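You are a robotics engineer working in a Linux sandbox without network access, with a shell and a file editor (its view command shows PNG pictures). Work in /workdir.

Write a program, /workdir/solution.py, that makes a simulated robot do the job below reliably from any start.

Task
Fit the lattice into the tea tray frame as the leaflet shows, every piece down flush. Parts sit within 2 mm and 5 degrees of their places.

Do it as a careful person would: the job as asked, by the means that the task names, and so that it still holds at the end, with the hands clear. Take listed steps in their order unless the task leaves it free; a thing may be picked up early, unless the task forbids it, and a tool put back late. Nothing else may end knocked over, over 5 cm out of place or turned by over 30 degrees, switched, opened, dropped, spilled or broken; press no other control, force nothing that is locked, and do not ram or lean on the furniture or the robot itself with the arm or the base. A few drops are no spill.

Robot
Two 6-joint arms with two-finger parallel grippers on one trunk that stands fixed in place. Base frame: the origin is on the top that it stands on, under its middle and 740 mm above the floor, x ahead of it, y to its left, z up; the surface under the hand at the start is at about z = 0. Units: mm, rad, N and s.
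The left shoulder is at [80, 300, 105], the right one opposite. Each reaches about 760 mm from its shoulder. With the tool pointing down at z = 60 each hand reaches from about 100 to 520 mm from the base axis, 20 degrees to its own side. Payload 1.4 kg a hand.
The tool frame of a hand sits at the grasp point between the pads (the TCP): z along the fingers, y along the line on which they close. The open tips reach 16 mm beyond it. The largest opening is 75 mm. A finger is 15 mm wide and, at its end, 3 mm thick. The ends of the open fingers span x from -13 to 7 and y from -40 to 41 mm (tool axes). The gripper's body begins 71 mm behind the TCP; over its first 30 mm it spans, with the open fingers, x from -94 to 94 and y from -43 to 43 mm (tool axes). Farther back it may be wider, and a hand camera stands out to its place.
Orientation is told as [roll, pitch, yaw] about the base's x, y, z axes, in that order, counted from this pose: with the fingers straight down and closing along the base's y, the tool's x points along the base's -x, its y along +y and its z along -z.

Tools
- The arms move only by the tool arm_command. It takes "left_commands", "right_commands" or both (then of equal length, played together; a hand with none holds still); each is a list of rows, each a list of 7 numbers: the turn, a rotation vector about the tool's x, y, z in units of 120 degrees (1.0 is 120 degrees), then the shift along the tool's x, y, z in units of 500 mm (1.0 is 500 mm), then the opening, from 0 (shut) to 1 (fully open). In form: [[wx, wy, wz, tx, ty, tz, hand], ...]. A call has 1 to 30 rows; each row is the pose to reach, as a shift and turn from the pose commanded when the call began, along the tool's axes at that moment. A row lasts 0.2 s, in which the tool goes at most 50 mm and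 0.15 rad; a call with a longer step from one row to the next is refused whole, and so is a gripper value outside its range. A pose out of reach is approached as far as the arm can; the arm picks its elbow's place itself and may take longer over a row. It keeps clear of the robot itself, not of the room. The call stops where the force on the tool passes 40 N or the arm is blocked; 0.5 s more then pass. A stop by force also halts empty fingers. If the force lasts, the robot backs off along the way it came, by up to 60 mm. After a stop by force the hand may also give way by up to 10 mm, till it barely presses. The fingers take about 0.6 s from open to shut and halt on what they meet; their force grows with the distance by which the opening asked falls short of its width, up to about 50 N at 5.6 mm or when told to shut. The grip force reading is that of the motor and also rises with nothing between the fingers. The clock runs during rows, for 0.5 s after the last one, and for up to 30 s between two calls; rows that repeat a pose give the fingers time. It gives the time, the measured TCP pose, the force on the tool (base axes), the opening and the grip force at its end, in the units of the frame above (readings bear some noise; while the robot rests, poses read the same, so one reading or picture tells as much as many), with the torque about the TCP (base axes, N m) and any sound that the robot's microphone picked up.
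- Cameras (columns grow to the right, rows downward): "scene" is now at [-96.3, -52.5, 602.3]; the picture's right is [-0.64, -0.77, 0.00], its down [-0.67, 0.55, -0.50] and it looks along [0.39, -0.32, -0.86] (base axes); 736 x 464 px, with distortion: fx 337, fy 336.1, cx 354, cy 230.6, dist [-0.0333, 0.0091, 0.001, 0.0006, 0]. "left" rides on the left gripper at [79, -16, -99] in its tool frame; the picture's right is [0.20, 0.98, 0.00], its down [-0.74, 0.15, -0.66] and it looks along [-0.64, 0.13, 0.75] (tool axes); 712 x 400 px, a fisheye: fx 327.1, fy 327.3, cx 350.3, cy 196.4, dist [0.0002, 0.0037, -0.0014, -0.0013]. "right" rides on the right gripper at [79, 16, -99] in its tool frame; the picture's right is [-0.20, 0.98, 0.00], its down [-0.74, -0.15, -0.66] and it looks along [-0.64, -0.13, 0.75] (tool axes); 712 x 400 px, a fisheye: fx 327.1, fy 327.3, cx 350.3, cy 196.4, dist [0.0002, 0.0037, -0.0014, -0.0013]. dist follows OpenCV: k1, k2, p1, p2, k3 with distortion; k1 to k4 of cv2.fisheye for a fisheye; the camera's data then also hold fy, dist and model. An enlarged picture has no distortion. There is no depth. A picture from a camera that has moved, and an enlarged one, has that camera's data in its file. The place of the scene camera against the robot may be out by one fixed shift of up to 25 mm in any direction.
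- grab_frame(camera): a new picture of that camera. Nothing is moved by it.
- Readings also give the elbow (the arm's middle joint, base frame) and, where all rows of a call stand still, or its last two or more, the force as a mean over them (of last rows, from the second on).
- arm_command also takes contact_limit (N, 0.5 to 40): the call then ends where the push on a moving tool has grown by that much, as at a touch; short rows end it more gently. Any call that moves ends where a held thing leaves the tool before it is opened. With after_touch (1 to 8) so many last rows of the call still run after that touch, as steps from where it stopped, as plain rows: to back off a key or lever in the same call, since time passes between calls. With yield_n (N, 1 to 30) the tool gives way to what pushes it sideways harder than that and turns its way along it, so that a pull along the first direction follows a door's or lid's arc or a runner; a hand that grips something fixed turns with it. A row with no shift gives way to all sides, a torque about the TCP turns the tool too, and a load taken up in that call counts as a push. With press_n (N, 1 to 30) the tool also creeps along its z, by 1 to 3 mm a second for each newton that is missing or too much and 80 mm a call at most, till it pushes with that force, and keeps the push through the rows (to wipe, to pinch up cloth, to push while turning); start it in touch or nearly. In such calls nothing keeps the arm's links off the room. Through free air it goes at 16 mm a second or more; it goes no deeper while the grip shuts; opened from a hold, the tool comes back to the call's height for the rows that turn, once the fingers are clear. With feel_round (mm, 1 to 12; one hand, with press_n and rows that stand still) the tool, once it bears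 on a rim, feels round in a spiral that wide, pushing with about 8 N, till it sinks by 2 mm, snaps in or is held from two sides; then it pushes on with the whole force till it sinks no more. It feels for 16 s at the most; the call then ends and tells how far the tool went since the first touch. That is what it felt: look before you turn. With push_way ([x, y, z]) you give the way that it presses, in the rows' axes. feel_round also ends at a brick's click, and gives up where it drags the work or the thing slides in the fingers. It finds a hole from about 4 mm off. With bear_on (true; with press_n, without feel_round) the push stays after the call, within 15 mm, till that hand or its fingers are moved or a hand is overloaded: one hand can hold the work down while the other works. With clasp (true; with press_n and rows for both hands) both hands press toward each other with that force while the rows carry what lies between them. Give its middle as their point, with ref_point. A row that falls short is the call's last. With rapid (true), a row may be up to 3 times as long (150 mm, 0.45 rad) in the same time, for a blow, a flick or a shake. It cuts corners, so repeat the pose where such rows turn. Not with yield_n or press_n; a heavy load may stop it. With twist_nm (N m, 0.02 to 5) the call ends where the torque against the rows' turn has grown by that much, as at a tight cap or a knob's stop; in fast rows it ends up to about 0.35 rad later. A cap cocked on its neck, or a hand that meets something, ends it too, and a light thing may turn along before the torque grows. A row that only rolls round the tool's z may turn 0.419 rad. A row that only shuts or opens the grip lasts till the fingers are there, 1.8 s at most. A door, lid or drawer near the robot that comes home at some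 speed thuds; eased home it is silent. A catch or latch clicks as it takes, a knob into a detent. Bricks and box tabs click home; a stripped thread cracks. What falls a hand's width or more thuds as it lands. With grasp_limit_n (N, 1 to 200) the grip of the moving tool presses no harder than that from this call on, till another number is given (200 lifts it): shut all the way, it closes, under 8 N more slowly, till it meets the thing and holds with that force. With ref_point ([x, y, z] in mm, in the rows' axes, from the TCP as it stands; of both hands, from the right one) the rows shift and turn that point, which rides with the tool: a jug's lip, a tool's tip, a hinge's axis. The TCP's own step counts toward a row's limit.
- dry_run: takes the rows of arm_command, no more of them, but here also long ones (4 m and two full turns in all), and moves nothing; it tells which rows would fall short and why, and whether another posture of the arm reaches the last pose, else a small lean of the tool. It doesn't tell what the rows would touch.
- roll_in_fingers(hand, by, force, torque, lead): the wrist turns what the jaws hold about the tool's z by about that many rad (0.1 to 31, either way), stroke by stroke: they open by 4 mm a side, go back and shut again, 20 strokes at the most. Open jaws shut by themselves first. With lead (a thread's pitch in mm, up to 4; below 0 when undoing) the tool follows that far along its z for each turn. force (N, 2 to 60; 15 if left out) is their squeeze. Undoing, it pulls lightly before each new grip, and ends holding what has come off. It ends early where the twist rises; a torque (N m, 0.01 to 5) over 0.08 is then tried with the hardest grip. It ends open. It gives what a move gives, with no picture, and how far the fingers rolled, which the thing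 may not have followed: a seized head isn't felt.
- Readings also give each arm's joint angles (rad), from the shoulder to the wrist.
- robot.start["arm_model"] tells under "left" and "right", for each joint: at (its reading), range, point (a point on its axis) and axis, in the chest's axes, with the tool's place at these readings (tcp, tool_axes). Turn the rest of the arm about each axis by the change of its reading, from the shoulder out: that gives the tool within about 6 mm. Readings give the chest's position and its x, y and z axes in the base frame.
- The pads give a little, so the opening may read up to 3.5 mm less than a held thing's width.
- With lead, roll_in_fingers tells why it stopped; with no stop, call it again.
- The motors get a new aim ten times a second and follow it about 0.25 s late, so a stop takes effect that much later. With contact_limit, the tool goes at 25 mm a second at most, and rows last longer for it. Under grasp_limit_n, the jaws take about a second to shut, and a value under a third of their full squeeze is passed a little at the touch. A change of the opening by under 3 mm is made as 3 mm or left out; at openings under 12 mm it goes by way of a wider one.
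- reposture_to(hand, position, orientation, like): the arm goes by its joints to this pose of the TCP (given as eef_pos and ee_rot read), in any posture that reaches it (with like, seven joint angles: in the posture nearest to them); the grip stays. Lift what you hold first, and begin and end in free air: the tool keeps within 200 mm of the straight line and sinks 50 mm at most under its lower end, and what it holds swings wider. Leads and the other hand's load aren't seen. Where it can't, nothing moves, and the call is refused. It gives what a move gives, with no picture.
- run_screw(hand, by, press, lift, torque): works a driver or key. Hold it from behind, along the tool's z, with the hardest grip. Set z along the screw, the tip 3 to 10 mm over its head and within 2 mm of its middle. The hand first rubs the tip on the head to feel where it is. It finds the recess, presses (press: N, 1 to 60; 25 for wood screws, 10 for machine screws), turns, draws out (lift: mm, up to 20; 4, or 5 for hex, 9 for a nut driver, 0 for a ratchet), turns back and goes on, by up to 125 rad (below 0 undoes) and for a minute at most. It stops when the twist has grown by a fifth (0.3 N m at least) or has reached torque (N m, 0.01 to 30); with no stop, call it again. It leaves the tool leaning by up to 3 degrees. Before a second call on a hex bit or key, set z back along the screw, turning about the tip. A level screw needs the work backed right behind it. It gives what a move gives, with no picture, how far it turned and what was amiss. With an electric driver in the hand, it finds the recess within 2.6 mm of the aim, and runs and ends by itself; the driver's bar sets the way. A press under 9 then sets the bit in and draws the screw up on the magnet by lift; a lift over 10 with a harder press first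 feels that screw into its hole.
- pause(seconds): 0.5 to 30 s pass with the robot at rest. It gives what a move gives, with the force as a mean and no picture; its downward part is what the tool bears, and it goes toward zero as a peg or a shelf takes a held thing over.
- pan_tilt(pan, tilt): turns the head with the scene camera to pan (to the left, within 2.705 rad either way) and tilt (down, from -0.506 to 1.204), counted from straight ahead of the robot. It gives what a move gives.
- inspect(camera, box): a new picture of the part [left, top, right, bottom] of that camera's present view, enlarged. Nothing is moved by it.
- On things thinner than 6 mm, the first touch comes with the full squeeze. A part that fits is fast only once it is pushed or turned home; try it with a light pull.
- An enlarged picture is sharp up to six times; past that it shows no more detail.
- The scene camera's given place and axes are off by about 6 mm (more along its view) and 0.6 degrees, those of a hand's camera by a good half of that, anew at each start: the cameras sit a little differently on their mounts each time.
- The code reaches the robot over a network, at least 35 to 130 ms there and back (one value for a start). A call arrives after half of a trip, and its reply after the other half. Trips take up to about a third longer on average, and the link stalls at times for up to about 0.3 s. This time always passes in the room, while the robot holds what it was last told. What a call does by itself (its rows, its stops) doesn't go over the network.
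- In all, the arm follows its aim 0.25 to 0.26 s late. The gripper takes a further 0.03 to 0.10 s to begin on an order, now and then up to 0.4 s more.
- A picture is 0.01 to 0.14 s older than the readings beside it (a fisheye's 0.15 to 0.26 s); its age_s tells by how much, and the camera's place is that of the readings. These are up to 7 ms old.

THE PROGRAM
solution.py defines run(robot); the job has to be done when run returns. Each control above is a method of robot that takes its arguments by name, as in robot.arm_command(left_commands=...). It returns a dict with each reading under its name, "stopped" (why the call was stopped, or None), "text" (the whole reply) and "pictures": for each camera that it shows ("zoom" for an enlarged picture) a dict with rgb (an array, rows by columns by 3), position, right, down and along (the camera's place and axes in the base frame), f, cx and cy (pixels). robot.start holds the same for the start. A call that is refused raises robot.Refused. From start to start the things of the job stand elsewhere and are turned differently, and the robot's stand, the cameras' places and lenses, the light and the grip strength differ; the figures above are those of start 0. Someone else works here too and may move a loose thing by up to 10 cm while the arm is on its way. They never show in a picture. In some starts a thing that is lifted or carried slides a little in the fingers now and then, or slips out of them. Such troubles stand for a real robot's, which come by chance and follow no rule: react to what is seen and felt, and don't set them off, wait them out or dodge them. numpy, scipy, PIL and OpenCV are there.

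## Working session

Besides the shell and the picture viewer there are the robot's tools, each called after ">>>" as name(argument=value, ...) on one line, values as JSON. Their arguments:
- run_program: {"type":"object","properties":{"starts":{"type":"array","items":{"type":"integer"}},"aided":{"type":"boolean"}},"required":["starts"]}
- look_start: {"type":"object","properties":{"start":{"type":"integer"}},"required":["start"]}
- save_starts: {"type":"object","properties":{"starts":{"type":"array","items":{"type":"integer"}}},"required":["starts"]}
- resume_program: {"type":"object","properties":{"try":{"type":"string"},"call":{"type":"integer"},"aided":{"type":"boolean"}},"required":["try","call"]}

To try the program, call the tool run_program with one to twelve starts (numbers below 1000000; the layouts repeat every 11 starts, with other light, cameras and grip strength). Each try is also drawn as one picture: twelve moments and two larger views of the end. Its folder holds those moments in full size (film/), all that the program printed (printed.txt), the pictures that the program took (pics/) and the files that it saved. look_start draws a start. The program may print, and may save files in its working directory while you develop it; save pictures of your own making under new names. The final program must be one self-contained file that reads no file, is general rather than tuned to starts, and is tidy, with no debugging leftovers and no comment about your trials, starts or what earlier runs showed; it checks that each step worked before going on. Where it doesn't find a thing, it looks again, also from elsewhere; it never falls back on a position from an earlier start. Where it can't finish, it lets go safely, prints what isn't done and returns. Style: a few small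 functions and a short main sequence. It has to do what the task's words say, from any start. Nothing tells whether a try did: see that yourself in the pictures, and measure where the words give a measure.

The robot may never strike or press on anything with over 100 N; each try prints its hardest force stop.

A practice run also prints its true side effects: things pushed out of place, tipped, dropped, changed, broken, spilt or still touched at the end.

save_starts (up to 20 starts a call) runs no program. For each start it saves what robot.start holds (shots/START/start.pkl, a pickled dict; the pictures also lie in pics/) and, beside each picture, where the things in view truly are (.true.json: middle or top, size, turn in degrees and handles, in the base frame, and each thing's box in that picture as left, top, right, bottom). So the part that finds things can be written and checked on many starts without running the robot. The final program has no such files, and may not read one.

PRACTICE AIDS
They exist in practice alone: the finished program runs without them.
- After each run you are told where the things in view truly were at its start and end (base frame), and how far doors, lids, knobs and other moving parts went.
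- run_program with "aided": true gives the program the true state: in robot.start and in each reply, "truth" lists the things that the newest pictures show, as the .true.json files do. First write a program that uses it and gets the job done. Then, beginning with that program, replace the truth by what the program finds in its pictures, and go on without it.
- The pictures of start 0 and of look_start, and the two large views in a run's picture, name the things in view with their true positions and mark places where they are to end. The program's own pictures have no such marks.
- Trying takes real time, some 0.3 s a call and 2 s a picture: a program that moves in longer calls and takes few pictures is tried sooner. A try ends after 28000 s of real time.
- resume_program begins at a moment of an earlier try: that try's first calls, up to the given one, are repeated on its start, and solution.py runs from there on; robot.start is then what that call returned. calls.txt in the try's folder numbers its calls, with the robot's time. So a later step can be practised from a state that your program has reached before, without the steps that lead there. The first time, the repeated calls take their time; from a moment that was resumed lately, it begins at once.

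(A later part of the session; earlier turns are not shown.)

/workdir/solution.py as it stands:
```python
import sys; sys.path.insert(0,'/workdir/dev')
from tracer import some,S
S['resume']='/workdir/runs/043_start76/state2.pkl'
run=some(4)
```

```bash
cd /workdir/dev && sed -n 900,1170p core.py
```

```text
            return lifted(T, max(piece.block().top + 22, 46) - apply(T, gripper_skin(OPEN))[:, 2].min())
        ahead = apply(inv(raised(self.tool)) @ piece.T, SHAPES[piece.kind].corners)[:, 0].max()
        return raised(arm.eased(raised(self.tool @ pose((max(ahead - 50, -20), 0, 0)))))


def side_grasps(piece):
    """Groups of grasps about a piece's sides; those of a group differ only in depth and opening.

    Fingers that come askew turn a diagonal straight as they shut.
    """
    T, width, height = piece.unrolled()
    strip, upright = piece.kind != "walnut", piece.upright()
    offsets = {10: 0, 25.5: 5, -25.5: 7, 76.5: 25, -76.5: 25} if strip else {0: 0, 14: 14, -14: 14}
    depths = {height - 2: 0, height - 4: 3} if not upright else {13: 0, 10: 2, 7: 5} if strip else {10: 0, 7: 3}
    for way, pitch, skew, offset in product((1, -1), (0, -8, 15, -15, 30, -30), (0,) if strip else (0, 0.3, -0.3, 0.6, -0.6), offsets):
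        cost = 20 * (not upright) + offsets[offset] + (pitch / 7) ** 2 + 30 * abs(skew)
        tool = pointing(T @ pose((-way * offset, 0, height / 2)), np.arccos(way) + skew, pitch)
        span = width / np.cos(skew) + 24 * np.tan(abs(skew))
        yield [Grasp("sides", pose(-depth * T[:3, 2]) @ tool, span + 2 * gap, gap, cost + depths[depth])
               for depth, gap in product(depths, (9, 6, 4, 2.5))]


def end_grasps(piece):
    """Grasps about a diagonal's ends. From the steepest, a turn of the hand stands a lying one up."""
    T, _, height = piece.unrolled()
    for turn, (pitch, aside) in product((np.pi / 2, -np.pi / 2), [(39, 1.5), *product((0, 15, -15, 30, -30), (0, 5, -5))]):
        cost = 0 if pitch == 39 and not piece.upright() else 24 + abs(pitch) / 5 + abs(aside) / 2
        tool = pointing(T, turn, pitch, (aside, 0, 0))
        lowest = apply(inv(T) @ tool, gripper_skin(OPEN))[:, 2].min()
        yield [Grasp("ends", pose(T[:3, 2] * (rise - height / 2 - lowest)) @ tool, LENGTH["walnut"] + 2 * gap, gap, cost + rise)
               for rise, gap in product((1.2, 2.4), (8, 5))]


def shoves(piece, bench):
    """Ways to push a diagonal along the ground, with the fingertips a little apart, to where the arm reaches more easily."""
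    block, ground, blocks = piece.block(), piece.block().top - piece.unrolled()[2], bench.blocks(piece)
    skin = apply(lifted(piece.T, 2.5), box_faces(HALF[piece.kind], 5)[0])
    for quarter, length in product(range(4), (45, 90, 135)):
        behind = block.T @ pose(turn=(0, 0, quarter * np.pi / 2)) @ pose((-block.half[quarter % 2] - 5, 0, ground + 1))
        push = length * behind[:3, 0]
        before, after = (abs(np.linalg.norm((piece.T[:3, 3] + f * push)[:2] - bench.foot) - 330) for f in (0, 1))
        if after < before and all(room(skin + f * push, blocks) > -2 for f in np.linspace(0, 1, 15)):
            for yaw, lean in product(np.arange(12) * np.pi / 6, (0, 15, 30)):
                tool = inv(behind) @ leant(behind @ tool_at((0, 0, 0), yaw), bench.foot, -lean)
                tips = apply(tool, gripper_skin(6))
                x, y, z = tips[tips[:, 2] < tips[:, 2].min() + 5].T
                face = y[x > x.max() - 2]
                tool = behind @ pose((-x.max(), -(face.min() + face.max()) / 2, -z.min())) @ tool
                yield [Grasp("shove", tool, 6, 6, lean / 5 - 2 * np.ptp(face) + (after - before) / 2, push)]


def plan_grasp(arm, bench, piece, before=None):
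    """The cheapest grasp that has room and is in reach, else such a shove, else None. The one planned before is favoured."""
    blocks, diagonal = bench.blocks(piece), piece.kind == "walnut"
    for groups in ([*side_grasps(piece), *end_grasps(piece)], shoves(piece, bench)) if diagonal else [side_grasps(piece)]:
        groups = [[grasp for grasp in group if grasp.rate(blocks)] for group in groups]
        grasps = [min(group, key=lambda g: g.cost) for group in groups if group]
        for grasp in sorted(grasps, key=lambda g: g.cost - 6 * g.resembles(before)):
            path = [pose(f * grasp.push) @ grasp.tool for f in np.linspace(0, 1, 1 + 2 * grasp.push.any())]
            if not any(alike(T, path[-1], 3, 0.06) for T in piece.refused):
                if arm.reaches(grasp.hover(arm, piece), arm.eased(lifted(grasp.tool, 30)), *path, opening=grasp.opening):
                    return grasp
                piece.refused.append(path[-1])
    return None


def free_spots(bench, kind, height):
    """Points at this height over the board, first those with room for a piece, near the frame and in easy reach."""
    spots = apply(bench.board.T, [(x, y, height) for x, y in product(*[np.arange(70 - h, h - 69, 20) for h in bench.board.half])])
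    free = np.min([block.beyond(spots) for block in bench.things()], axis=0).clip(None, LENGTH[kind] / 2 + 35)
    from_foot, from_frame = (np.linalg.norm(spots[:, :2] - at, axis=1) for at in (bench.foot, bench.frame[:2, 3]))
    return spots[np.argsort(abs(from_foot - 330) / 4 + from_frame / 20 - free)[:40]]


def plan_rest(arm, bench, held):
    """The tool's pose that sets the held piece on a free part of the board: upright if the hand can turn so far."""
    pitches = np.arange(-45, 42) * DEG
    ups = abs(np.array([(tool_at((0, 0, 0), 0, pitch) @ held.T)[2, 1:3] for pitch in pitches]))
    face = int(ups[:, 1].max() > np.cos(16 * DEG))
    pitch = pitches[(ups[:, face] - 1e-4 * abs(pitches)).argmax()]
    own = tool_at((0, 0, 0), 0, pitch) @ held.T
    height = BOARD + own[2, 3] - apply(own, SHAPES[held.kind].corners)[:, 2].min()
    for spot, turn, flip in product(free_spots(bench, held.kind, height), np.array([0, 30, -30, 60, -60, 90]) * DEG, (0, np.pi)):
        out = spot[:2] - bench.foot
        tool = tool_at((0, 0, 0), np.arctan2(out[1], out[0]) + turn + flip - heading(own), pitch)
        tool = pose(spot - (tool @ held.T)[:3, 3]) @ tool
        piece = Piece(held.kind, tool @ held.T)
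        blocks, skin = bench.blocks(piece)[1:], apply(piece.T, box_faces(HALF[held.kind], 6)[0])
        if (bench.board.beyond(skin).max() < -5 and room(skin, blocks) > 18
                and room(lifted(tool, 3)[:3, 3] + gripper_skin(OPEN) @ tool[:3, :3].T, blocks) > 8 and arm.reaches(lifted(tool, 25), tool)):
            return tool
    return None


# ---------------------------------------------------------------- the job

class Lost(Exception):
    """Something is not where it was thought to be."""


class Job:
    def __init__(self, robot):
        self.arm = Arm(robot)
        self.bench = Bench(self.arm.base)
        self.held = None                     # the piece in the fingers, its pose told in the tool's frame
        self.surveys = 0
        self.grid = self.arm.base + np.stack(np.meshgrid(np.arange(-60, 480, CELL), np.arange(-500, 480, CELL)), -1)

    def hold(self, piece):
        self.held, self.arm.level = piece, HIGH if piece and piece.kind != "walnut" else LOW


def places():
    """The leaflet's steps in their order: each piece's kind and its pose in the frame."""
    z = -HEIGHT / 2
    steps = [("maple", pose((k * PITCH, 0, z), (0, 0, np.pi / 2))) for k in (1, 0, -1)]
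    steps += [("padauk", pose((0, k * PITCH, z))) for k in (1, 0, -1)]
    for far, (x, y) in product((1, -1), ((1.5, 0.5), (1.5, -0.5), (0.5, 1.5), (0.5, -1.5))):
        steps.append(("walnut", pose((far * x * PITCH, y * PITCH, z), (0, 0, -far * np.sign(y) * np.pi / 4))))
    return steps


def move(job, target, within=3.0):
    """Travels to a pose; nothing should stop the arm, and a held piece should come along."""
    job.arm.travel(target, within)
    check_hold(job)
    if job.arm.state["stopped"] or np.linalg.norm((job.arm.hand() - target)[:3, 3]) > within + 10:
        raise Lost("the arm was stopped on its way")


def check_hold(job):
    if job.held and job.arm.width() < 4:
        job.hold(None)
        raise Lost("the piece has left the fingers")


def cover_held(job, view, margin):
    """Marks what the held piece hides in a view."""
    if job.held:
        view.covers.append((view.hand @ job.held.T, SHAPES[job.held.kind].solids, margin))
    return view


def fit_frame(view, shape, frame, sigmas, searches=1):
    """Fits the frame in a view; the doubt is about the hand's pose."""
    A = carry_over(inv(frame) @ view.camera @ view.hand)
    return fit_edges(view, shape, inv(view.camera) @ frame, A @ spread(*sigmas) @ A.T, searches)


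def sightings(views, shape, frame, sigmas, searches):
    fits = [(view, fit_frame(view, shape, frame, sigmas, searches)) for view in views]
    return [(view, fit) for view, fit in fits if fit.share > 0.88 and fit.count > 150]


def sweep(job):
    """Views of all the table before the arm, from other places each time."""
    arm, views = job.arm, []
    radius, offset = ((250, 0), (290, 10), (225, -10))[job.surveys % 3]
    job.surveys += 1
    for side, bearings in ((90, range(-75, 51, 25)), (-90, range(70, -56, -25))):
        for bearing in (np.array(bearings) + offset) * DEG:
            arm.travel(tool_at((*arm.base + radius * np.array([np.cos(bearing), np.sin(bearing)]), 150), bearing + side * DEG), 10)
            views.append(cover_held(job, arm.look(), 4))
    return views


def calibrate(job, views):
    """Finds the frame, and from how it shows in far and near views, the errors of the arm and its camera."""
    arm, shape = job.arm, SHAPES["frame"]
    for frame in find_frames([paint(view, None) for view in views], job.grid):
        seen = sightings(views, shape, frame, (8, 8, 7, 3.5, 3.5, 3.5), 2)
        if len(seen) >= 3:
            break
    else:
        raise Lost("the frame is not to be seen")
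    tips = [tip for tip in map(fingertips, views) if tip is not None]
    frame, views = arm.calibrate(seen, np.median(tips, 0) if tips else None, frame), list(views)
    for yaw, pitch in ((-1.5, 0), (0, 0.3), (0, -0.4), (1.5, 0)):
        arm.travel(tool_at(frame[:3, 3] + (0, 0, 65), yaw, pitch), 5)
        views.append(arm.look())
    tips = [tip for tip in map(fingertips, views) if tip is not None]
    seen = sightings([arm.place_view(view) for view in views], shape, frame, (3, 3, 3, 1, 1, 1), 1)
    if len(seen) < 6 or sum(view in views[-4:] for view, _ in seen) < 3:
        arm.errors[:] = 0
        raise Lost("the frame is not seen clearly")
    job.bench.frame = arm.calibrate(seen, np.median(tips, 0) if tips else None, frame)
    for view in views:
        arm.place_view(view)


def follow_frame(job, views):
    """Finds the frame again, turned by as little as may be."""
    bench = job.bench
    for frame in (bench.frame, *find_frames(views, job.grid)):
        quarters = round((heading(bench.frame) - heading(frame)) / (np.pi / 2))
        seen = sightings(views, bench.frame_shape(), frame @ pose(turn=(0, 0, quarters * np.pi / 2)), (3, 3, 2, 0.7, 0.7, 1.5), 1)
        if len(seen) >= 2:
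            view, fit = max(seen, key=lambda sighting: sighting[1].count)
            bench.frame = pose((*(view.camera @ fit.T)[:2, 3], BOARD + RIM), (0, 0, heading(view.camera @ fit.T)))
            return
    raise Lost("the frame is not to be seen")


def survey(job):
    """Looks at the whole table: finds the frame, the board and the pieces that are still to be fitted."""
    arm, bench = job.arm, job.bench
    if not job.held:
        arm.grip(max(arm.width(), 0) + 6)
        arm.rise(np.clip(70 - arm.hand()[2, 3], 0, None))
        arm.travel(arm.way_out(arm.hand())[-1], 10)
        arm.opening = OPEN
    bench.loose = []
    views = sweep(job)
    if bench.board is None:
        calibrate(job, views)
        bench.board = find_board(views, job.grid)
    follow_frame(job, [paint(view, bench.board) for view in views])
    for kind in LENGTH:
        count = sum(k == kind for k, _ in places()) - len(bench.poses(kind)) - bool(job.held and job.held.kind == kind)
        bench.loose += find_pieces(views, job.grid, bench, kind, count) if count else []
    bench.loose.sort(key=lambda piece: (not bench.in_frame(piece.T), not piece.upright(), bench.board.beyond(piece.T[:3, 3]) > -20))


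def see_piece(job, piece):
    """Finds a loose piece again from close by."""
    view = paint(job.arm.look(), job.bench.board)
    for views in (piece.views + [view], [view]):
        T = fit_outline(views, piece.kind, piece.T, job.bench)
        if colour_share([view], piece.kind, T) > 0.65:
            fit = fit_edges(view, SHAPES[piece.kind], inv(view.camera) @ T, spread(2.5, 2, 0.5, 0.5, 0.3, 1.2))
            piece.T, piece.views = view.camera @ fit.T if abs(T[2, 1]) < 0.3 and fit.share > 0.5 else T, views
            return
    raise Lost(f"a {piece.kind} piece is not where it was")


def approach(job, kind):
    """Goes above a loose piece of the kind, and returns it with a grasp that is planned from close by."""
    for piece in [piece for piece in job.bench.loose if piece.kind == kind]:
        before = None
        for _ in range(7):
            grasp = plan_grasp(job.arm, job.bench, piece, before)
            if grasp is None:
                break
            if grasp.resembles(before):
                return piece, grasp
            job.arm.opening, before = grasp.opening if kind == "walnut" else OPEN, grasp
            move(job, grasp.hover(job.arm, piece))
            see_piece(job, piece)
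    raise Lost(f"no {kind} piece can be grasped")


def as_held(hand, piece, way, width):
    """A piece's pose in the tool's frame once the fingers have squared it up."""
    T = inv(hand) @ (piece.T if way == "ends" else piece.unrolled()[0])
    if way == "ends":
        along = np.array([0.0, 1.0, 0.0])
        up = unit(T[:3, 2] * (1, 0, 1))
    else:
        along = unit(T[:3, 0] * (1, 0, 1)) * -np.sign(T[0, 0])
        up = np.cross(along, (0, 1, 0)) if width < 13 else np.array([0.0, 1.0, 0.0])
    T[:3] = np.c_[along, np.cross(up, along), up, T[:3, 3] * (1, 0, 1)]
    return Piece(piece.kind, T)


def pick(job, kind):
    """Takes a loose piece of the kind, or pushes one to where it can be taken."""
    arm = job.arm
    piece, grasp = approach(job, kind)
    arm.opening = grasp.opening
    above = piece.block().top + 4 - apply(grasp.tool, gripper_skin(grasp.opening))[:, 2].min()
    move(job, arm.eased(lifted(grasp.tool, above + 12)))
```

```bash
cd /workdir/dev && sed -n 1170,1440p core.py
```

```text
    move(job, arm.eased(lifted(grasp.tool, above + 12)))
    arm.settle(arm.eased(lifted(grasp.tool, above)), 1.0, 2)
    arm.settle(grasp.tool, 0.8, 2, stride=8)
    job.bench.loose.remove(piece)
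    if (grasp.way != "sides" or not piece.upright()) and not job.bench.in_frame(piece.T):
        arm.aim = arm.told()
        arm.lead(lifted(grasp.tool, -7), stride=2, hold=1)
    if grasp.way == "shove":
        arm.lead(*[pose(f * grasp.push) @ lifted(grasp.tool, -3) for f in (0, 0.5, 1)], stride=4, hold=1)
        job.bench.loose.insert(0, Piece(kind, pose(grasp.push - 7 * unit(grasp.push)) @ piece.T))
        arm.rise(30)
        return
    arm.grip(0)
    low, high = (50, 60) if grasp.way == "ends" else (5, 21)
    if not low < arm.width() < high:
        raise Lost(f"the fingers have missed a {kind} piece")
    job.hold(as_held(arm.hand(), piece, grasp.way, arm.width()))
    arm.rise(30)
    check_hold(job)
    if job.bench.in_frame(piece.T):
        try:
            see_frame(job, cover_held(job, arm.look(), 4))
        except Lost:
            arm.lead(grasp.tool, stride=4)
            release(job, grasp.opening)
            raise Lost("a piece sticks in the frame")


def ready(held):
    """Whether a piece is held upright, level and near its middle, as fitting it needs."""
    tips = apply(inv(held.T), (0, 0, TIP))
    return (abs(six(DOWN @ held.T)[3:]) < (0.1, 0.31, 0.1)).all() and abs(tips[0]) < (6 if held.kind == "walnut" else 45)


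def see_held(job, view):
    """Measures how the piece lies in the fingers. Tells whether it can be fitted so."""
    held = job.held
    fit = fit_edges(view, SHAPES[held.kind], view.hand @ held.T, spread(2, 0.4, 0.6, 0.4, 0.3, 0.3))
    if fit.share > 0.5:
        held.T = inv(view.hand) @ fit.T
    return fit.share > 0.5 and ready(held)


def see_diagonal(job):
    """Measures the held diagonal over the plain board, since it hardly shows against the lattice's shade."""
    spot = free_spots(job.bench, "walnut", BOARD + 55)[0]
    move(job, tool_at(spot, np.arctan2(*(spot[:2] - job.arm.base)[::-1])), 10)
    return see_held(job, job.arm.look())


def see_frame(job, view):
    """Measures where the frame stands, as seen from the hand's present pose."""
    for sigmas, searches in (((2, 2, 2, 0.7, 0.7, 0.7), 1), ((6, 6, 2, 0.7, 0.7, 3), 2)):
        fit = fit_frame(view, job.bench.frame_shape(), job.bench.frame, sigmas, searches)
        if fit.share > 0.7:
            job.bench.frame = view.camera @ fit.T
            return
    raise Lost("the frame is not where it was")


def release(job, opening):
    job.hold(None)
    job.arm.grip(opening)
    job.arm.rise(30)


def set_down(job):
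    """Sets the held piece on the board, to take it again in a better grip."""
    arm, held = job.arm, job.held
    tool = plan_rest(arm, job.bench, held)
    if tool is None:
        raise Lost("there is no room to set a piece down")
    move(job, lifted(tool, 25))
    arm.settle(lifted(tool, 5), 1.0, 2, stride=10)
    arm.aim = arm.told()
    arm.lead(lifted(tool, -4), stride=3)
    check_hold(job)
    job.bench.loose.insert(0, Piece(held.kind, arm.hand() @ held.T))
    release(job, arm.width() + 14)


def over(job, place, height):
    """The tool's pose that has the held piece's bottom so high above the frame's top at its place."""
    return job.bench.frame @ lifted(place, HEIGHT + height) @ inv(job.held.T)


def misfit(job, place):
    """How the held piece lies from its place, in the place's axes."""
    return six(inv(job.bench.frame @ place) @ job.arm.hand() @ job.held.T)


def step_down(job, place, *heights):
    """Corrects the held piece's pose in small steps down, so that the joints never turn back."""
    for height in heights:
        job.arm.settle(over(job, place, height), 0, 1, stride=3)
    check_hold(job)


def line_up(job, place):
    """Brings the held piece just above its place. Tells whether it still lies well in the fingers."""
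    arm = job.arm
    strip = job.held.kind != "walnut"
    move(job, arm.eased(over(job, place, 65 if strip else 15)))
    view = arm.look()
    if strip and not see_held(job, view):
        return False
    see_frame(job, cover_held(job, view, 1.5))
    arm.settle(over(job, place, 15), 3, 1, stride=15)
    step_down(job, place, 12, 9, 7)
    see_frame(job, cover_held(job, arm.look(), 1.5))
    for again in range(4):
        step_down(job, place, *(14, 10, 7)[:3 * bool(again)], 5.2, 3.6, 2.2)
        if np.hypot(*misfit(job, place)[:2] / (1, 2 if strip else 1.3)) < 0.55 + 0.1 * again:
            break
    arm.aim = arm.told()
    return True


def drop_strip(job, place):
    """Rests the strip on the frame and sweeps it to and fro with loose fingers, till it falls out of them into its slots."""
    arm = job.arm
    arm.lead(over(job, place, -2), stride=2)
    tool = over(job, place, 0)
    tool = lifted(tool, job.bench.frame[2, 3] + 3 - apply(tool, gripper_skin(WIDTH))[:, 2].min())
    strokes = [(0, 0.8), (0, -0.8), (3, 1), (3, -1), (-3, 1), (-3, -1), (0, 1), (0, 0)]
    for swing in (6, 7.5, 9):
        arm.grip(WIDTH + 3.5)
        arm.settle(tool, 1.0, 2, stride=3)
        arm.aim = arm.told()
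        arm.lead(*[tool @ pose((x, y * swing, 0)) for x, y in strokes], stride=2)
        arm.grip(0)
        if arm.width() < 4:
            break
    release(job, 22)
    return True


def sink_diagonal(job, place):
    """Lowers the diagonal into its cell. If it stands on the lattice instead, it stays in the fingers."""
    arm = job.arm
    step_down(job, place, 0.6, -1, -3, -5.5)
    arm.aim = arm.told()
    if misfit(job, place)[2] > HEIGHT - 2.5:
        arm.rise(25)
        return False
    arm.lead(over(job, place, -HEIGHT - 5), stride=3, hold=1)
    release(job, WIDTH + 5)
    return True


def insert(job, place):
    """Puts the held piece into its place. Tells whether it was let go there."""
    arm = job.arm
    usable = ready(job.held) and (job.held.kind != "walnut" or see_diagonal(job))
    ways = [place @ pose(turn=(0, 0, turn)) for turn in (0, np.pi)] if usable else []
    ways.sort(key=lambda way: -arm.solve(over(job, way, 0))[1])
    way = next((way for way in ways if arm.reaches(over(job, way, 15), over(job, way, -HEIGHT))), None)
    if way is None or not line_up(job, way):
        set_down(job)
        return False
    return (sink_diagonal if job.held.kind == "walnut" else drop_strip)(job, way)


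def measure_seat(job, kind, place):
    """Looks at a place from both sides and returns how far the ends of the piece there stand proud, if the views agree."""
    arm, bench, found = job.arm, job.bench, []
    arm.opening = 0
    for side in (1, -1):
        spots = [pointing(bench.frame @ place, turn, 0, (15 * (kind == "walnut"), side * np.cos(turn) * off - arm.mount[1, 3], 41))
                 for off, turn in product((85, 60), (0, np.pi))]
        spots.sort(key=lambda T: abs(arm.solve(T)[0][5] - arm.joints()[5]) > 1.5)
        spot = next((T for T in spots if arm.reaches(T)), None)
        if spot is not None:
            move(job, spot, 5)
            view = paint(arm.look(), bench.board)
            see_frame(job, view)
            found.append(end_heights(view, kind, bench.frame @ place))
    agreed = found and all(ends is not None for ends in found) and np.ptp(found, axis=0).max() < 6
    return np.mean(found, axis=0) if agreed else np.full(2, -HEIGHT)


def press(job, kind, place):
    """Presses a piece down with the shut fingertips."""
    arm = job.arm
    for offset in (-PITCH, PITCH) if kind == "padauk" else (0,):
        spots = [pointing(job.bench.frame @ place @ pose((offset, 0, HEIGHT / 2)), turn) for turn in (0, np.pi)]
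        tool = max(spots, key=lambda T: arm.solve(T)[1])
        move(job, lifted(tool, 18), 1.0)
        arm.aim = arm.told()
        arm.lead(lifted(tool, -10), stride=3, hold=2)
        arm.lead(lifted(tool, 18), stride=8)


def is_seated(job, kind, place):
    """Tells whether a piece lies flush in its place, after a press if it is in but seems proud."""
    ends = measure_seat(job, kind, place)
    if -3 < ends.min() and 1.3 < ends.max() < 10:
        press(job, kind, place)
        ends = measure_seat(job, kind, place)
    return abs(ends).max() < 3


def confirm(job, kind, place):
    """Counts a place as filled if a piece lies flush in it."""
    bench = job.bench
    if not is_seated(job, kind, place):
        return False
    bench.seated.append((kind, place))
    bench.loose = [piece for piece in bench.loose if np.linalg.norm((piece.T - bench.frame @ place)[:3, 3]) > 12]
    return True


def fit_piece(job, kind, place):
    """Fills one place of the lattice, looking at the whole table again whenever something is amiss."""
    lost = job.bench.board is None
    for _ in range(16):
        try:
            if lost:
                survey(job)
                lost = False
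                if not job.held and confirm(job, kind, place):
                    return True
            if not job.held:
                pick(job, kind)
            if job.held and insert(job, place):
                if confirm(job, kind, place):
                    return True
                raise Lost(f"a {kind} piece has not gone into its place")
        except Lost as trouble:
            print(f"Looking again: {trouble}.")
            lost = True
    return False


def review(job):
    """Looks once more at every fitted piece; a place whose piece is not flush counts as open again."""
    for again in range(3):
        try:
            if again:
                survey(job)
            job.bench.seated = [(kind, place) for kind, place in job.bench.seated if is_seated(job, kind, place)]
            return
        except Lost as trouble:
            print(f"Looking again: {trouble}.")


def open_places(job):
    return [(kind, place) for kind, place in places() if not any(np.allclose(place, filled) for _, filled in job.bench.seated)]


def withdraw(job):
    """Sets down what is still held and takes the hand up and away from the frame."""
    arm = job.arm
    try:
        if job.held:
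            set_down(job)
    except Lost as trouble:
        print(f"A piece could not be set down: {trouble}.")
    arm.travel(tool_at((*arm.base + (180, -230), 140), -0.9), 10)


def run(robot):
    job = Job(robot)
    for _ in range(2):
        if not open_places(job) or not all(fit_piece(job, kind, place) for kind, place in open_places(job)):
            break
        review(job)
    withdraw(job)
    undone = [kind for kind, _ in open_places(job)]
    print(f"Not fitted or not flush: {', '.join(undone)}." if undone else "All pieces are fitted and flush.")
```

```bash
cd /workdir && cp dev/core.py solution.py && python -m pyflakes solution.py 2>&1 | head; grep -n "open(\|pickle\|truth\|imwrite\|save" solution.py
```

```text
python3.13: No module named pyflakes
```

>>> run_program(starts=[66,67,68,69,70,71,72,73,74,75,87])

```text
start 66: the program ran to its end; ended at 936 s after 684 calls; force stops 0; side effects: none; picture: runs/047_start66/film.png
truly, at the start (base frame, mm): tea tray frame middle [320.0, -300.0, 21.0], turned -90.0 degrees; maple lattice strip middle [353.0, 44.0, 18.0], turned -180.0 degrees; maple lattice strip middle [280.0, -5.0, 18.0], turned 0.0 degrees; maple lattice strip middle [280.0, -50.0, 18.0], turned 0.0 degrees; padauk lattice strip middle [280.0, -550.0, 18.0], turned 0.0 degrees; padauk lattice strip middle [280.0, -595.0, 18.0], turned 0.0 degrees; padauk lattice strip middle [382.0, -628.0, 18.0], turned 176.0 degrees; walnut diagonal middle [84.0, -121.0, 9.0], turned -121.0 degrees; walnut diagonal middle [142.0, -377.0, 9.0], turned 45.0 degrees; walnut diagonal middle [144.0, -503.0, 14.0], turned -172.0 degrees; walnut diagonal middle [205.0, -460.0, 18.0], turned 0.0 degrees; walnut diagonal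 middle [295.0, -95.0, 18.0], turned 0.0 degrees; walnut diagonal middle [295.0, -140.0, 18.0], turned 0.0 degrees; walnut diagonal middle [295.0, -505.0, 18.0], turned 0.0 degrees; walnut diagonal middle [333.0, -672.0, 18.0], turned -151.0 degrees; mdf backing board middle [430.0, 250.0, 9.0], turned -90.0 degrees
truly, at the end (base frame, mm): 
All pieces are fitted and flush.

start 67: the program ran to its end; ended at 1125 s after 795 calls; force stops 0; side effects: none; picture: runs/047_start67/film.png
truly, at the start (base frame, mm): tea tray frame middle [320.0, -300.0, 21.0], turned -90.0 degrees; maple lattice strip middle [280.0, 40.0, 18.0], turned 0.0 degrees; maple lattice strip middle [280.0, -5.0, 18.0], turned 0.0 degrees; maple lattice strip middle [280.0, -50.0, 18.0], turned 0.0 degrees; padauk lattice strip middle [280.0, -550.0, 18.0], turned 0.0 degrees; padauk lattice strip middle [365.0, -590.0, 18.0], turned -9.0 degrees; padauk lattice strip middle [280.0, -640.0, 18.0], turned 0.0 degrees; walnut diagonal middle [145.0, -93.0, 14.0], turned -30.0 degrees; walnut diagonal middle [151.0, -178.0, 15.0], turned -161.0 degrees; walnut diagonal middle [259.0, -503.0, 18.0], turned 23.0 degrees; walnut diagonal middle [166.0, -503.0, 18.0], turned 8.0 degrees; walnut diagonal middle [295.0, -95.0, 18.0], turned 0.0 degrees; walnut diagonal middle [295.0, -140.0, 18.0], turned 0.0 degrees; walnut diagonal middle [353.0, -714.0, 10.0], turned -122.0 degrees; walnut diagonal middle [295.0, -460.0, 18.0], turned 0.0 degrees; mdf backing board middle [430.0, 250.0, 9.0], turned -90.0 degrees
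truly, at the end (base frame, mm): 
Looking again: a padauk piece has not gone into its place.
All pieces are fitted and flush.

start 68: the program ran to its end; ended at 1320 s after 875 calls; force stops 0; side effects: none; picture: runs/047_start68/film.png
truly, at the start (base frame, mm): tea tray frame middle [320.0, -300.0, 21.0], turned -90.0 degrees; maple lattice strip middle [361.0, 42.0, 18.0], turned -176.0 degrees; maple lattice strip middle [280.0, -5.0, 18.0], turned 0.0 degrees; maple lattice strip middle [323.0, -48.0, 18.0], turned -4.0 degrees; padauk lattice strip middle [344.0, -570.0, 18.0], turned 1.0 degrees; padauk lattice strip middle [280.0, -595.0, 18.0], turned 0.0 degrees; padauk lattice strip middle [304.0, -692.0, 18.0], turned -162.0 degrees; walnut diagonal middle [155.0, -110.0, 16.0], turned 3.0 degrees; walnut diagonal middle [148.0, -209.0, 10.0], turned -50.0 degrees; walnut diagonal middle [182.0, -469.0, 18.0], turned -53.0 degrees; walnut diagonal middle [70.0, -472.0, 9.0], turned -135.0 degrees; walnut diagonal middle [295.0, -95.0, 18.0], turned 0.0 degrees; walnut diagonal middle [295.0, -140.0, 18.0], turned 0.0 degrees; walnut diagonal middle [295.0, -505.0, 18.0], turned 0.0 degrees; walnut diagonal middle [295.0, -460.0, 18.0], turned 0.0 degrees; mdf backing board middle [430.0, 250.0, 9.0], turned -90.0 degrees
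truly, at the end (base frame, mm): tea tray frame middle [377.0, -320.0, 20.0], turned -90.0 degrees; maple lattice strip middle [377.0, -320.0, 23.0], turned -90.0 degrees; maple lattice strip middle [326.0, -320.0, 23.0], turned -90.0 degrees; maple lattice strip middle [428.0, -320.0, 23.0], turned 90.0 degrees; padauk lattice strip middle [377.0, -269.0, 23.0], turned 0.0 degrees; padauk lattice strip middle [377.0, -320.0, 23.0], turned 0.0 degrees; padauk lattice strip middle [377.0, -370.0, 23.0], turned 180.0 degrees; walnut diagonal middle [300.0, -294.0, 23.0], turned 45.0 degrees; walnut diagonal middle [351.0, -396.0, 23.0], turned 135.0 degrees; walnut diagonal middle [301.0, -345.0, 23.0], turned -45.0 degrees; walnut diagonal middle [351.0, -243.0, 23.0], turned 45.0 degrees; walnut diagonal middle [402.0, -244.0, 23.0], turned -45.0 degrees; walnut diagonal middle [453.0, -294.0, 23.0], turned -45.0 degrees; walnut diagonal middle [453.0, -345.0, 23.0], turned 45.0 degrees; walnut diagonal middle [402.0, -396.0, 23.0], turned 45.0 degrees; mdf backing board middle [430.0, 250.0, 9.0], turned -90.0 degrees
Looking again: the frame is not where it was.
Looking again: the fingers have missed a walnut piece.
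Looking again: the fingers have missed a walnut piece.
All pieces are fitted and flush.

start 69: the program ran to its end; ended at 965 s after 654 calls; force stops 0; side effects: none; picture: runs/047_start69/film.png
truly, at the start (base frame, mm): tea tray frame middle [320.0, -300.0, 21.0], turned -90.0 degrees; maple lattice strip middle [360.0, 40.0, 18.0], turned -178.0 degrees; maple lattice strip middle [280.0, -5.0, 18.0], turned 0.0 degrees; maple lattice strip middle [280.0, -50.0, 18.0], turned 0.0 degrees; padauk lattice strip middle [280.0, -550.0, 18.0], turned 0.0 degrees; padauk lattice strip middle [280.0, -595.0, 18.0], turned 0.0 degrees; padauk lattice strip middle [280.0, -640.0, 18.0], turned 0.0 degrees; walnut diagonal middle [91.0, -83.0, 9.0], turned 132.0 degrees; walnut diagonal middle [205.0, -505.0, 18.0], turned 0.0 degrees; walnut diagonal middle [169.0, -469.0, 18.0], turned 179.0 degrees; walnut diagonal middle [295.0, -95.0, 18.0], turned 0.0 degrees; walnut diagonal middle [295.0, -140.0, 18.0], turned 0.0 degrees; walnut diagonal middle [287.0, -684.0, 18.0], turned 12.0 degrees; walnut diagonal middle [295.0, -460.0, 18.0], turned 0.0 degrees; mdf backing board middle [430.0, 250.0, 9.0], turned -90.0 degrees; lattice tray job board middle [320.0, -300.0, 5.0], turned -90.0 degrees
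truly, at the end (base frame, mm): tea tray frame middle [320.0, -300.0, 21.0], turned -90.0 degrees; maple lattice strip middle [269.0, -300.0, 23.0], turned -90.0 degrees; maple lattice strip middle [320.0, -300.0, 23.0], turned -90.0 degrees; maple lattice strip middle [371.0, -300.0, 23.0], turned -90.0 degrees; padauk lattice strip middle [320.0, -300.0, 23.0], turned 0.0 degrees; padauk lattice strip middle [320.0, -351.0, 23.0], turned 0.0 degrees; padauk lattice strip middle [320.0, -249.0, 23.0], turned 0.0 degrees; walnut diagonal middle [295.0, -377.0, 23.0], turned -45.0 degrees; walnut diagonal middle [244.0, -326.0, 23.0], turned 135.0 degrees; walnut diagonal middle [397.0, -275.0, 23.0], turned 135.0 degrees; walnut diagonal middle [295.0, -223.0, 23.0], turned 45.0 degrees; walnut diagonal middle [346.0, -224.0, 23.0], turned -45.0 degrees; walnut diagonal middle [345.0, -376.0, 23.0], turned 45.0 degrees; walnut diagonal middle [243.0, -274.0, 23.0], turned 45.0 degrees; walnut diagonal middle [396.0, -325.0, 23.0], turned 45.0 degrees; mdf backing board middle [430.0, 250.0, 9.0], turned -90.0 degrees
All pieces are fitted and flush.

start 70: the program ran to its end; ended at 944 s after 674 calls; force stops 0; side effects: none; picture: runs/047_start70/film.png
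truly, at the start (base frame, mm): tea tray frame middle [320.0, -300.0, 21.0], turned -90.0 degrees; maple lattice strip middle [280.0, 40.0, 18.0], turned 0.0 degrees; maple lattice strip middle [280.0, -5.0, 18.0], turned 0.0 degrees; maple lattice strip middle [280.0, -50.0, 18.0], turned 0.0 degrees; padauk lattice strip middle [333.0, -582.0, 18.0], turned 179.0 degrees; padauk lattice strip middle [320.0, -683.0, 18.0], turned 176.0 degrees; padauk lattice strip middle [280.0, -640.0, 18.0], turned 0.0 degrees; walnut diagonal middle [95.0, -126.0, 9.0], turned -26.0 degrees; walnut diagonal middle [203.0, -457.0, 18.0], turned -82.0 degrees; walnut diagonal middle [205.0, -505.0, 18.0], turned 0.0 degrees; walnut diagonal middle [109.0, -467.0, 9.0], turned 48.0 degrees; walnut diagonal middle [295.0, -95.0, 18.0], turned 0.0 degrees; walnut diagonal middle [295.0, -140.0, 18.0], turned 0.0 degrees; walnut diagonal middle [309.0, -531.0, 18.0], turned 115.0 degrees; walnut diagonal middle [295.0, -460.0, 18.0], turned 0.0 degrees; mdf backing board middle [430.0, 250.0, 9.0], turned -90.0 degrees
truly, at the end (base frame, mm): tea tray frame middle [320.0, -300.0, 21.0], turned -90.0 degrees; maple lattice strip middle [269.0, -300.0, 23.0], turned 90.0 degrees; maple lattice strip middle [371.0, -300.0, 23.0], turned -90.0 degrees; maple lattice strip middle [320.0, -300.0, 23.0], turned -90.0 degrees; padauk lattice strip middle [320.0, -249.0, 23.0], turned 180.0 degrees; padauk lattice strip middle [320.0, -351.0, 23.0], turned -180.0 degrees; padauk lattice strip middle [320.0, -300.0, 23.0], turned 0.0 degrees; walnut diagonal middle [295.0, -223.0, 23.0], turned -135.0 degrees; walnut diagonal middle [243.0, -274.0, 23.0], turned 45.0 degrees; walnut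 diagonal middle [397.0, -275.0, 23.0], turned -45.0 degrees; walnut diagonal middle [294.0, -377.0, 23.0], turned -45.0 degrees; walnut diagonal middle [346.0, -223.0, 23.0], turned -45.0 degrees; walnut diagonal middle [346.0, -377.0, 23.0], turned 45.0 degrees; walnut diagonal middle [243.0, -326.0, 23.0], turned 135.0 degrees; walnut diagonal middle [396.0, -326.0, 23.0], turned 45.0 degrees; mdf backing board middle [430.0, 250.0, 9.0], turned -90.0 degrees
All pieces are fitted and flush.

start 71: the program ran to its end; ended at 1057 s after 752 calls; force stops 0; side effects: none; picture: runs/047_start71/film.png
truly, at the start (base frame, mm): tea tray frame middle [320.0, -300.0, 21.0], turned -90.0 degrees; maple lattice strip middle [280.0, 40.0, 18.0], turned 0.0 degrees; maple lattice strip middle [280.0, -5.0, 18.0], turned 0.0 degrees; maple lattice strip middle [280.0, -50.0, 18.0], turned 0.0 degrees; padauk lattice strip middle [280.0, -550.0, 18.0], turned 0.0 degrees; padauk lattice strip middle [357.0, -685.0, 18.0], turned 172.0 degrees; padauk lattice strip middle [374.0, -592.0, 18.0], turned 11.0 degrees; walnut diagonal middle [156.0, -115.0, 9.0], turned 86.0 degrees; walnut diagonal middle [106.0, -186.0, 9.0], turned -99.0 degrees; walnut diagonal middle [205.0, -505.0, 18.0], turned 0.0 degrees; walnut diagonal middle [100.0, -509.0, 9.0], turned -60.0 degrees; walnut diagonal middle [295.0, -95.0, 18.0], turned 0.0 degrees; walnut diagonal middle [295.0, -140.0, 18.0], turned 0.0 degrees; walnut diagonal middle [295.0, -505.0, 18.0], turned 0.0 degrees; walnut diagonal middle [291.0, -432.0, 18.0], turned -2.0 degrees; mdf backing board middle [430.0, 250.0, 9.0], turned -90.0 degrees
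truly, at the end (base frame, mm): tea tray frame middle [320.0, -300.0, 21.0], turned -90.0 degrees; maple lattice strip middle [320.0, -300.0, 23.0], turned -90.0 degrees; maple lattice strip middle [269.0, -300.0, 23.0], turned -90.0 degrees; maple lattice strip middle [371.0, -300.0, 23.0], turned -90.0 degrees; padauk lattice strip middle [320.0, -300.0, 23.0], turned 0.0 degrees; padauk lattice strip middle [320.0, -351.0, 23.0], turned 180.0 degrees; padauk lattice strip middle [320.0, -249.0, 23.0], turned 0.0 degrees; walnut diagonal middle [294.0, -224.0, 23.0], turned 45.0 degrees; walnut diagonal middle [244.0, -325.0, 23.0], turned 135.0 degrees; walnut diagonal middle [396.0, -274.0, 23.0], turned -45.0 degrees; walnut diagonal middle [295.0, -376.0, 23.0], turned -45.0 degrees; walnut diagonal middle [345.0, -224.0, 23.0], turned -45.0 degrees; walnut diagonal middle [345.0, -376.0, 23.0], turned 45.0 degrees; walnut diagonal middle [396.0, -325.0, 23.0], turned 45.0 degrees; walnut diagonal middle [243.0, -274.0, 23.0], turned 45.0 degrees; mdf backing board middle [430.0, 250.0, 9.0], turned -90.0 degrees
Looking again: no walnut piece can be grasped.
All pieces are fitted and flush.

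start 72: the program ran to its end; ended at 945 s after 669 calls; force stops 0; side effects: none; picture: runs/047_start72/film.png
truly, at the start (base frame, mm): tea tray frame middle [320.0, -300.0, 21.0], turned -90.0 degrees; maple lattice strip middle [280.0, 40.0, 18.0], turned 0.0 degrees; maple lattice strip middle [280.0, -5.0, 18.0], turned 0.0 degrees; maple lattice strip middle [280.0, -50.0, 18.0], turned 0.0 degrees; padauk lattice strip middle [280.0, -550.0, 18.0], turned 0.0 degrees; padauk lattice strip middle [374.0, -598.0, 18.0], turned 4.0 degrees; padauk lattice strip middle [280.0, -640.0, 18.0], turned 0.0 degrees; walnut diagonal middle [142.0, -110.0, 14.0], turned 16.0 degrees; walnut diagonal middle [94.0, -159.0, 9.0], turned 16.0 degrees; walnut diagonal middle [67.0, -463.0, 9.0], turned 166.0 degrees; walnut diagonal middle [220.0, -482.0, 18.0], turned -130.0 degrees; walnut diagonal middle [295.0, -95.0, 18.0], turned 0.0 degrees; walnut diagonal middle [295.0, -140.0, 18.0], turned 0.0 degrees; walnut diagonal middle [295.0, -460.0, 18.0], turned 0.0 degrees; mdf backing board middle [430.0, 250.0, 9.0], turned -90.0 degrees; buffing cloth middle [128.0, -859.0, 20.0], its own corners [[16.0, -883.0, 1.0], [123.0, -880.0, 1.0], [251.0, -781.0, 1.0], [109.0, -914.0, 22.0]], 20% lying open
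truly, at the end (base frame, mm): tea tray frame middle [320.0, -300.0, 21.0], turned -90.0 degrees; maple lattice strip middle [269.0, -300.0, 23.0], turned 90.0 degrees; maple lattice strip middle [371.0, -300.0, 23.0], turned 90.0 degrees; maple lattice strip middle [320.0, -300.0, 23.0], turned 90.0 degrees; padauk lattice strip middle [320.0, -351.0, 23.0], turned 0.0 degrees; padauk lattice strip middle [320.0, -300.0, 23.0], turned 0.0 degrees; padauk lattice strip middle [320.0, -249.0, 23.0], turned 0.0 degrees; walnut diagonal middle [243.0, -325.0, 23.0], turned -45.0 degrees; walnut diagonal middle [244.0, -274.0, 23.0], turned 45.0 degrees; walnut diagonal middle [294.0, -376.0, 23.0], turned -45.0 degrees; walnut diagonal middle [397.0, -275.0, 23.0], turned 135.0 degrees; walnut diagonal middle [345.0, -376.0, 23.0], turned 45.0 degrees; walnut diagonal middle [346.0, -223.0, 23.0], turned -45.0 degrees; walnut diagonal middle [295.0, -223.0, 23.0], turned 45.0 degrees; walnut diagonal middle [397.0, -325.0, 23.0], turned 45.0 degrees; mdf backing board middle [430.0, 250.0, 9.0], turned -90.0 degrees
All pieces are fitted and flush.

start 73: the program ran to its end; ended at 1045 s after 738 calls; force stops 0; side effects: none; picture: runs/047_start73/film.png
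truly, at the start (base frame, mm): tea tray frame middle [320.0, -300.0, 21.0], turned -90.0 degrees; maple lattice strip middle [280.0, 40.0, 18.0], turned 0.0 degrees; maple lattice strip middle [280.0, -5.0, 18.0], turned 0.0 degrees; maple lattice strip middle [280.0, -50.0, 18.0], turned 0.0 degrees; padauk lattice strip middle [323.0, -532.0, 18.0], turned -177.0 degrees; padauk lattice strip middle [280.0, -595.0, 18.0], turned 0.0 degrees; padauk lattice strip middle [280.0, -640.0, 18.0], turned 0.0 degrees; walnut diagonal middle [205.0, -95.0, 18.0], turned 0.0 degrees; walnut diagonal middle [142.0, -149.0, 13.0], turned -141.0 degrees; walnut diagonal middle [76.0, -477.0, 9.0], turned 84.0 degrees; walnut diagonal middle [205.0, -460.0, 18.0], turned 0.0 degrees; walnut diagonal middle [295.0, -95.0, 18.0], turned 0.0 degrees; walnut diagonal middle [295.0, -140.0, 18.0], turned 0.0 degrees; walnut diagonal middle [295.0, -505.0, 18.0], turned 0.0 degrees; walnut diagonal middle [347.0, -713.0, 5.0], turned -8.0 degrees; mdf backing board middle [430.0, 250.0, 9.0], turned -90.0 degrees
truly, at the end (base frame, mm): tea tray frame middle [320.0, -300.0, 21.0], turned -90.0 degrees; maple lattice strip middle [269.0, -300.0, 23.0], turned 90.0 degrees; maple lattice strip middle [320.0, -300.0, 23.0], turned 90.0 degrees; maple lattice strip middle [371.0, -300.0, 23.0], turned 90.0 degrees; padauk lattice strip middle [320.0, -351.0, 23.0], turned 180.0 degrees; padauk lattice strip middle [320.0, -300.0, 23.0], turned 0.0 degrees; padauk lattice strip middle [320.0, -249.0, 23.0], turned 0.0 degrees; walnut diagonal middle [396.0, -326.0, 23.0], turned 45.0 degrees; walnut diagonal middle [243.0, -325.0, 23.0], turned -45.0 degrees; walnut diagonal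 middle [294.0, -224.0, 23.0], turned -135.0 degrees; walnut diagonal middle [396.0, -274.0, 23.0], turned -45.0 degrees; walnut diagonal middle [345.0, -376.0, 23.0], turned 45.0 degrees; walnut diagonal middle [345.0, -223.0, 23.0], turned -46.0 degrees; walnut diagonal middle [243.0, -274.0, 23.0], turned 45.0 degrees; walnut diagonal middle [294.0, -376.0, 23.0], turned 134.0 degrees; mdf backing board middle [430.0, 250.0, 9.0], turned -90.0 degrees
All pieces are fitted and flush.

start 74: the program ran to its end; ended at 901 s after 616 calls; force stops 0; side effects: none; picture: runs/047_start74/film.png
truly, at the start (base frame, mm): tea tray frame middle [320.0, -300.0, 21.0], turned -90.0 degrees; maple lattice strip middle [280.0, 40.0, 18.0], turned 0.0 degrees; maple lattice strip middle [280.0, -5.0, 18.0], turned 0.0 degrees; maple lattice strip middle [390.0, -40.0, 18.0], turned -177.0 degrees; padauk lattice strip middle [283.0, -567.0, 18.0], turned 178.0 degrees; padauk lattice strip middle [280.0, -595.0, 18.0], turned 0.0 degrees; padauk lattice strip middle [280.0, -640.0, 18.0], turned 0.0 degrees; walnut diagonal middle [112.0, -108.0, 9.0], turned -9.0 degrees; walnut diagonal middle [130.0, -176.0, 9.0], turned 51.0 degrees; walnut diagonal middle [110.0, -485.0, 9.0], turned 72.0 degrees; walnut diagonal middle [218.0, -473.0, 18.0], turned 170.0 degrees; walnut diagonal middle [295.0, -95.0, 18.0], turned 0.0 degrees; walnut diagonal middle [295.0, -140.0, 18.0], turned 0.0 degrees; walnut diagonal middle [295.0, -505.0, 18.0], turned 0.0 degrees; walnut diagonal middle [295.0, -460.0, 18.0], turned 0.0 degrees; mdf backing board middle [430.0, 250.0, 9.0], turned -90.0 degrees
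truly, at the end (base frame, mm): tea tray frame middle [320.0, -300.0, 21.0], turned -90.0 degrees; maple lattice strip middle [371.0, -300.0, 23.0], turned -90.0 degrees; maple lattice strip middle [320.0, -300.0, 23.0], turned 90.0 degrees; maple lattice strip middle [269.0, -300.0, 23.0], turned -90.0 degrees; padauk lattice strip middle [320.0, -351.0, 23.0], turned 180.0 degrees; padauk lattice strip middle [320.0, -300.0, 23.0], turned 0.0 degrees; padauk lattice strip middle [320.0, -249.0, 23.0], turned 0.0 degrees; walnut diagonal middle [295.0, -376.0, 23.0], turned 135.0 degrees; walnut diagonal middle [244.0, -326.0, 23.0], turned -45.0 degrees; walnut diagonal middle [295.0, -224.0, 23.0], turned -135.0 degrees; walnut diagonal middle [397.0, -326.0, 23.0], turned -135.0 degrees; walnut diagonal middle [244.0, -275.0, 23.0], turned 45.0 degrees; walnut diagonal middle [346.0, -223.0, 23.0], turned -45.0 degrees; walnut diagonal middle [346.0, -377.0, 23.0], turned 45.0 degrees; walnut diagonal middle [397.0, -274.0, 23.0], turned -45.0 degrees; mdf backing board middle [430.0, 250.0, 9.0], turned -90.0 degrees
All pieces are fitted and flush.

start 75: the program ran to its end; ended at 1075 s after 809 calls; force stops 0; side effects: none; picture: runs/047_start75/film.png
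truly, at the start (base frame, mm): tea tray frame middle [320.0, -300.0, 21.0], turned -90.0 degrees; maple lattice strip middle [323.0, 17.0, 18.0], turned -180.0 degrees; maple lattice strip middle [280.0, -5.0, 18.0], turned 0.0 degrees; maple lattice strip middle [365.0, -49.0, 18.0], turned -177.0 degrees; padauk lattice strip middle [280.0, -550.0, 18.0], turned 0.0 degrees; padauk lattice strip middle [280.0, -595.0, 18.0], turned 0.0 degrees; padauk lattice strip middle [280.0, -640.0, 18.0], turned 0.0 degrees; walnut diagonal middle [205.0, -95.0, 18.0], turned 0.0 degrees; walnut diagonal middle [145.0, -296.0, 14.0], turned -26.0 degrees; walnut diagonal middle [80.0, -473.0, 9.0], turned -105.0 degrees; walnut diagonal middle [205.0, -460.0, 18.0], turned 0.0 degrees; walnut diagonal middle [295.0, -95.0, 18.0], turned 0.0 degrees; walnut diagonal middle [295.0, -140.0, 18.0], turned 0.0 degrees; walnut diagonal middle [277.0, -712.0, 5.0], turned -6.0 degrees; walnut diagonal middle [295.0, -460.0, 18.0], turned 0.0 degrees; mdf backing board middle [430.0, 250.0, 9.0], turned -90.0 degrees
truly, at the end (base frame, mm): tea tray frame middle [320.0, -300.0, 21.0], turned -90.0 degrees; maple lattice strip middle [320.0, -300.0, 23.0], turned 90.0 degrees; maple lattice strip middle [269.0, -300.0, 23.0], turned -90.0 degrees; maple lattice strip middle [371.0, -300.0, 23.0], turned -90.0 degrees; padauk lattice strip middle [320.0, -351.0, 23.0], turned 0.0 degrees; padauk lattice strip middle [320.0, -300.0, 23.0], turned 0.0 degrees; padauk lattice strip middle [320.0, -249.0, 23.0], turned 0.0 degrees; walnut diagonal middle [345.0, -377.0, 23.0], turned 45.0 degrees; walnut diagonal middle [294.0, -376.0, 23.0], turned -45.0 degrees; walnut diagonal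 middle [295.0, -223.0, 23.0], turned 45.0 degrees; walnut diagonal middle [396.0, -274.0, 23.0], turned -46.0 degrees; walnut diagonal middle [243.0, -274.0, 23.0], turned 45.0 degrees; walnut diagonal middle [345.0, -223.0, 23.0], turned -45.0 degrees; walnut diagonal middle [244.0, -325.0, 23.0], turned 135.0 degrees; walnut diagonal middle [397.0, -325.0, 23.0], turned 45.0 degrees; mdf backing board middle [430.0, 250.0, 9.0], turned -90.0 degrees
All pieces are fitted and flush.

start 87: the program ran to its end; ended at 1050 s after 752 calls; force stops 0; side effects: none; picture: runs/047_start87/film.png
truly, at the start (base frame, mm): tea tray frame middle [320.0, -300.0, 21.0], turned -90.0 degrees; maple lattice strip middle [280.0, 40.0, 18.0], turned 0.0 degrees; maple lattice strip middle [280.0, -5.0, 18.0], turned 0.0 degrees; maple lattice strip middle [280.0, -50.0, 18.0], turned 0.0 degrees; padauk lattice strip middle [280.0, -550.0, 18.0], turned 0.0 degrees; padauk lattice strip middle [280.0, -595.0, 18.0], turned 0.0 degrees; padauk lattice strip middle [280.0, -640.0, 18.0], turned 0.0 degrees; walnut diagonal middle [168.0, -108.0, 18.0], turned -81.0 degrees; walnut diagonal middle [152.0, -300.0, 5.0], turned -96.0 degrees; walnut diagonal middle [233.0, -477.0, 18.0], turned 92.0 degrees; walnut diagonal middle [80.0, -468.0, 9.0], turned -166.0 degrees; walnut diagonal middle [295.0, -95.0, 18.0], turned 0.0 degrees; walnut diagonal middle [295.0, -140.0, 18.0], turned 0.0 degrees; walnut diagonal middle [285.0, -716.0, 5.0], turned -5.0 degrees; walnut diagonal middle [295.0, -460.0, 18.0], turned 0.0 degrees; mdf backing board middle [430.0, 250.0, 9.0], turned -90.0 degrees
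truly, at the end (base frame, mm): tea tray frame middle [320.0, -300.0, 21.0], turned -90.0 degrees; maple lattice strip middle [269.0, -300.0, 23.0], turned -90.0 degrees; maple lattice strip middle [371.0, -300.0, 23.0], turned -90.0 degrees; maple lattice strip middle [320.0, -300.0, 23.0], turned -90.0 degrees; padauk lattice strip middle [320.0, -351.0, 23.0], turned 0.0 degrees; padauk lattice strip middle [320.0, -300.0, 23.0], turned 0.0 degrees; padauk lattice strip middle [320.0, -249.0, 23.0], turned 0.0 degrees; walnut diagonal middle [243.0, -275.0, 23.0], turned -135.0 degrees; walnut diagonal middle [295.0, -224.0, 23.0], turned 45.0 degrees; walnut diagonal middle [396.0, -274.0, 23.0], turned 135.0 degrees; walnut diagonal middle [244.0, -326.0, 23.0], turned 135.0 degrees; walnut diagonal middle [397.0, -325.0, 23.0], turned 45.0 degrees; walnut diagonal middle [346.0, -376.0, 23.0], turned 45.0 degrees; walnut diagonal middle [295.0, -377.0, 23.0], turned 135.0 degrees; walnut diagonal middle [345.0, -223.0, 23.0], turned -45.0 degrees; mdf backing board middle [430.0, 250.0, 9.0], turned -90.0 degrees
All pieces are fitted and flush.
```

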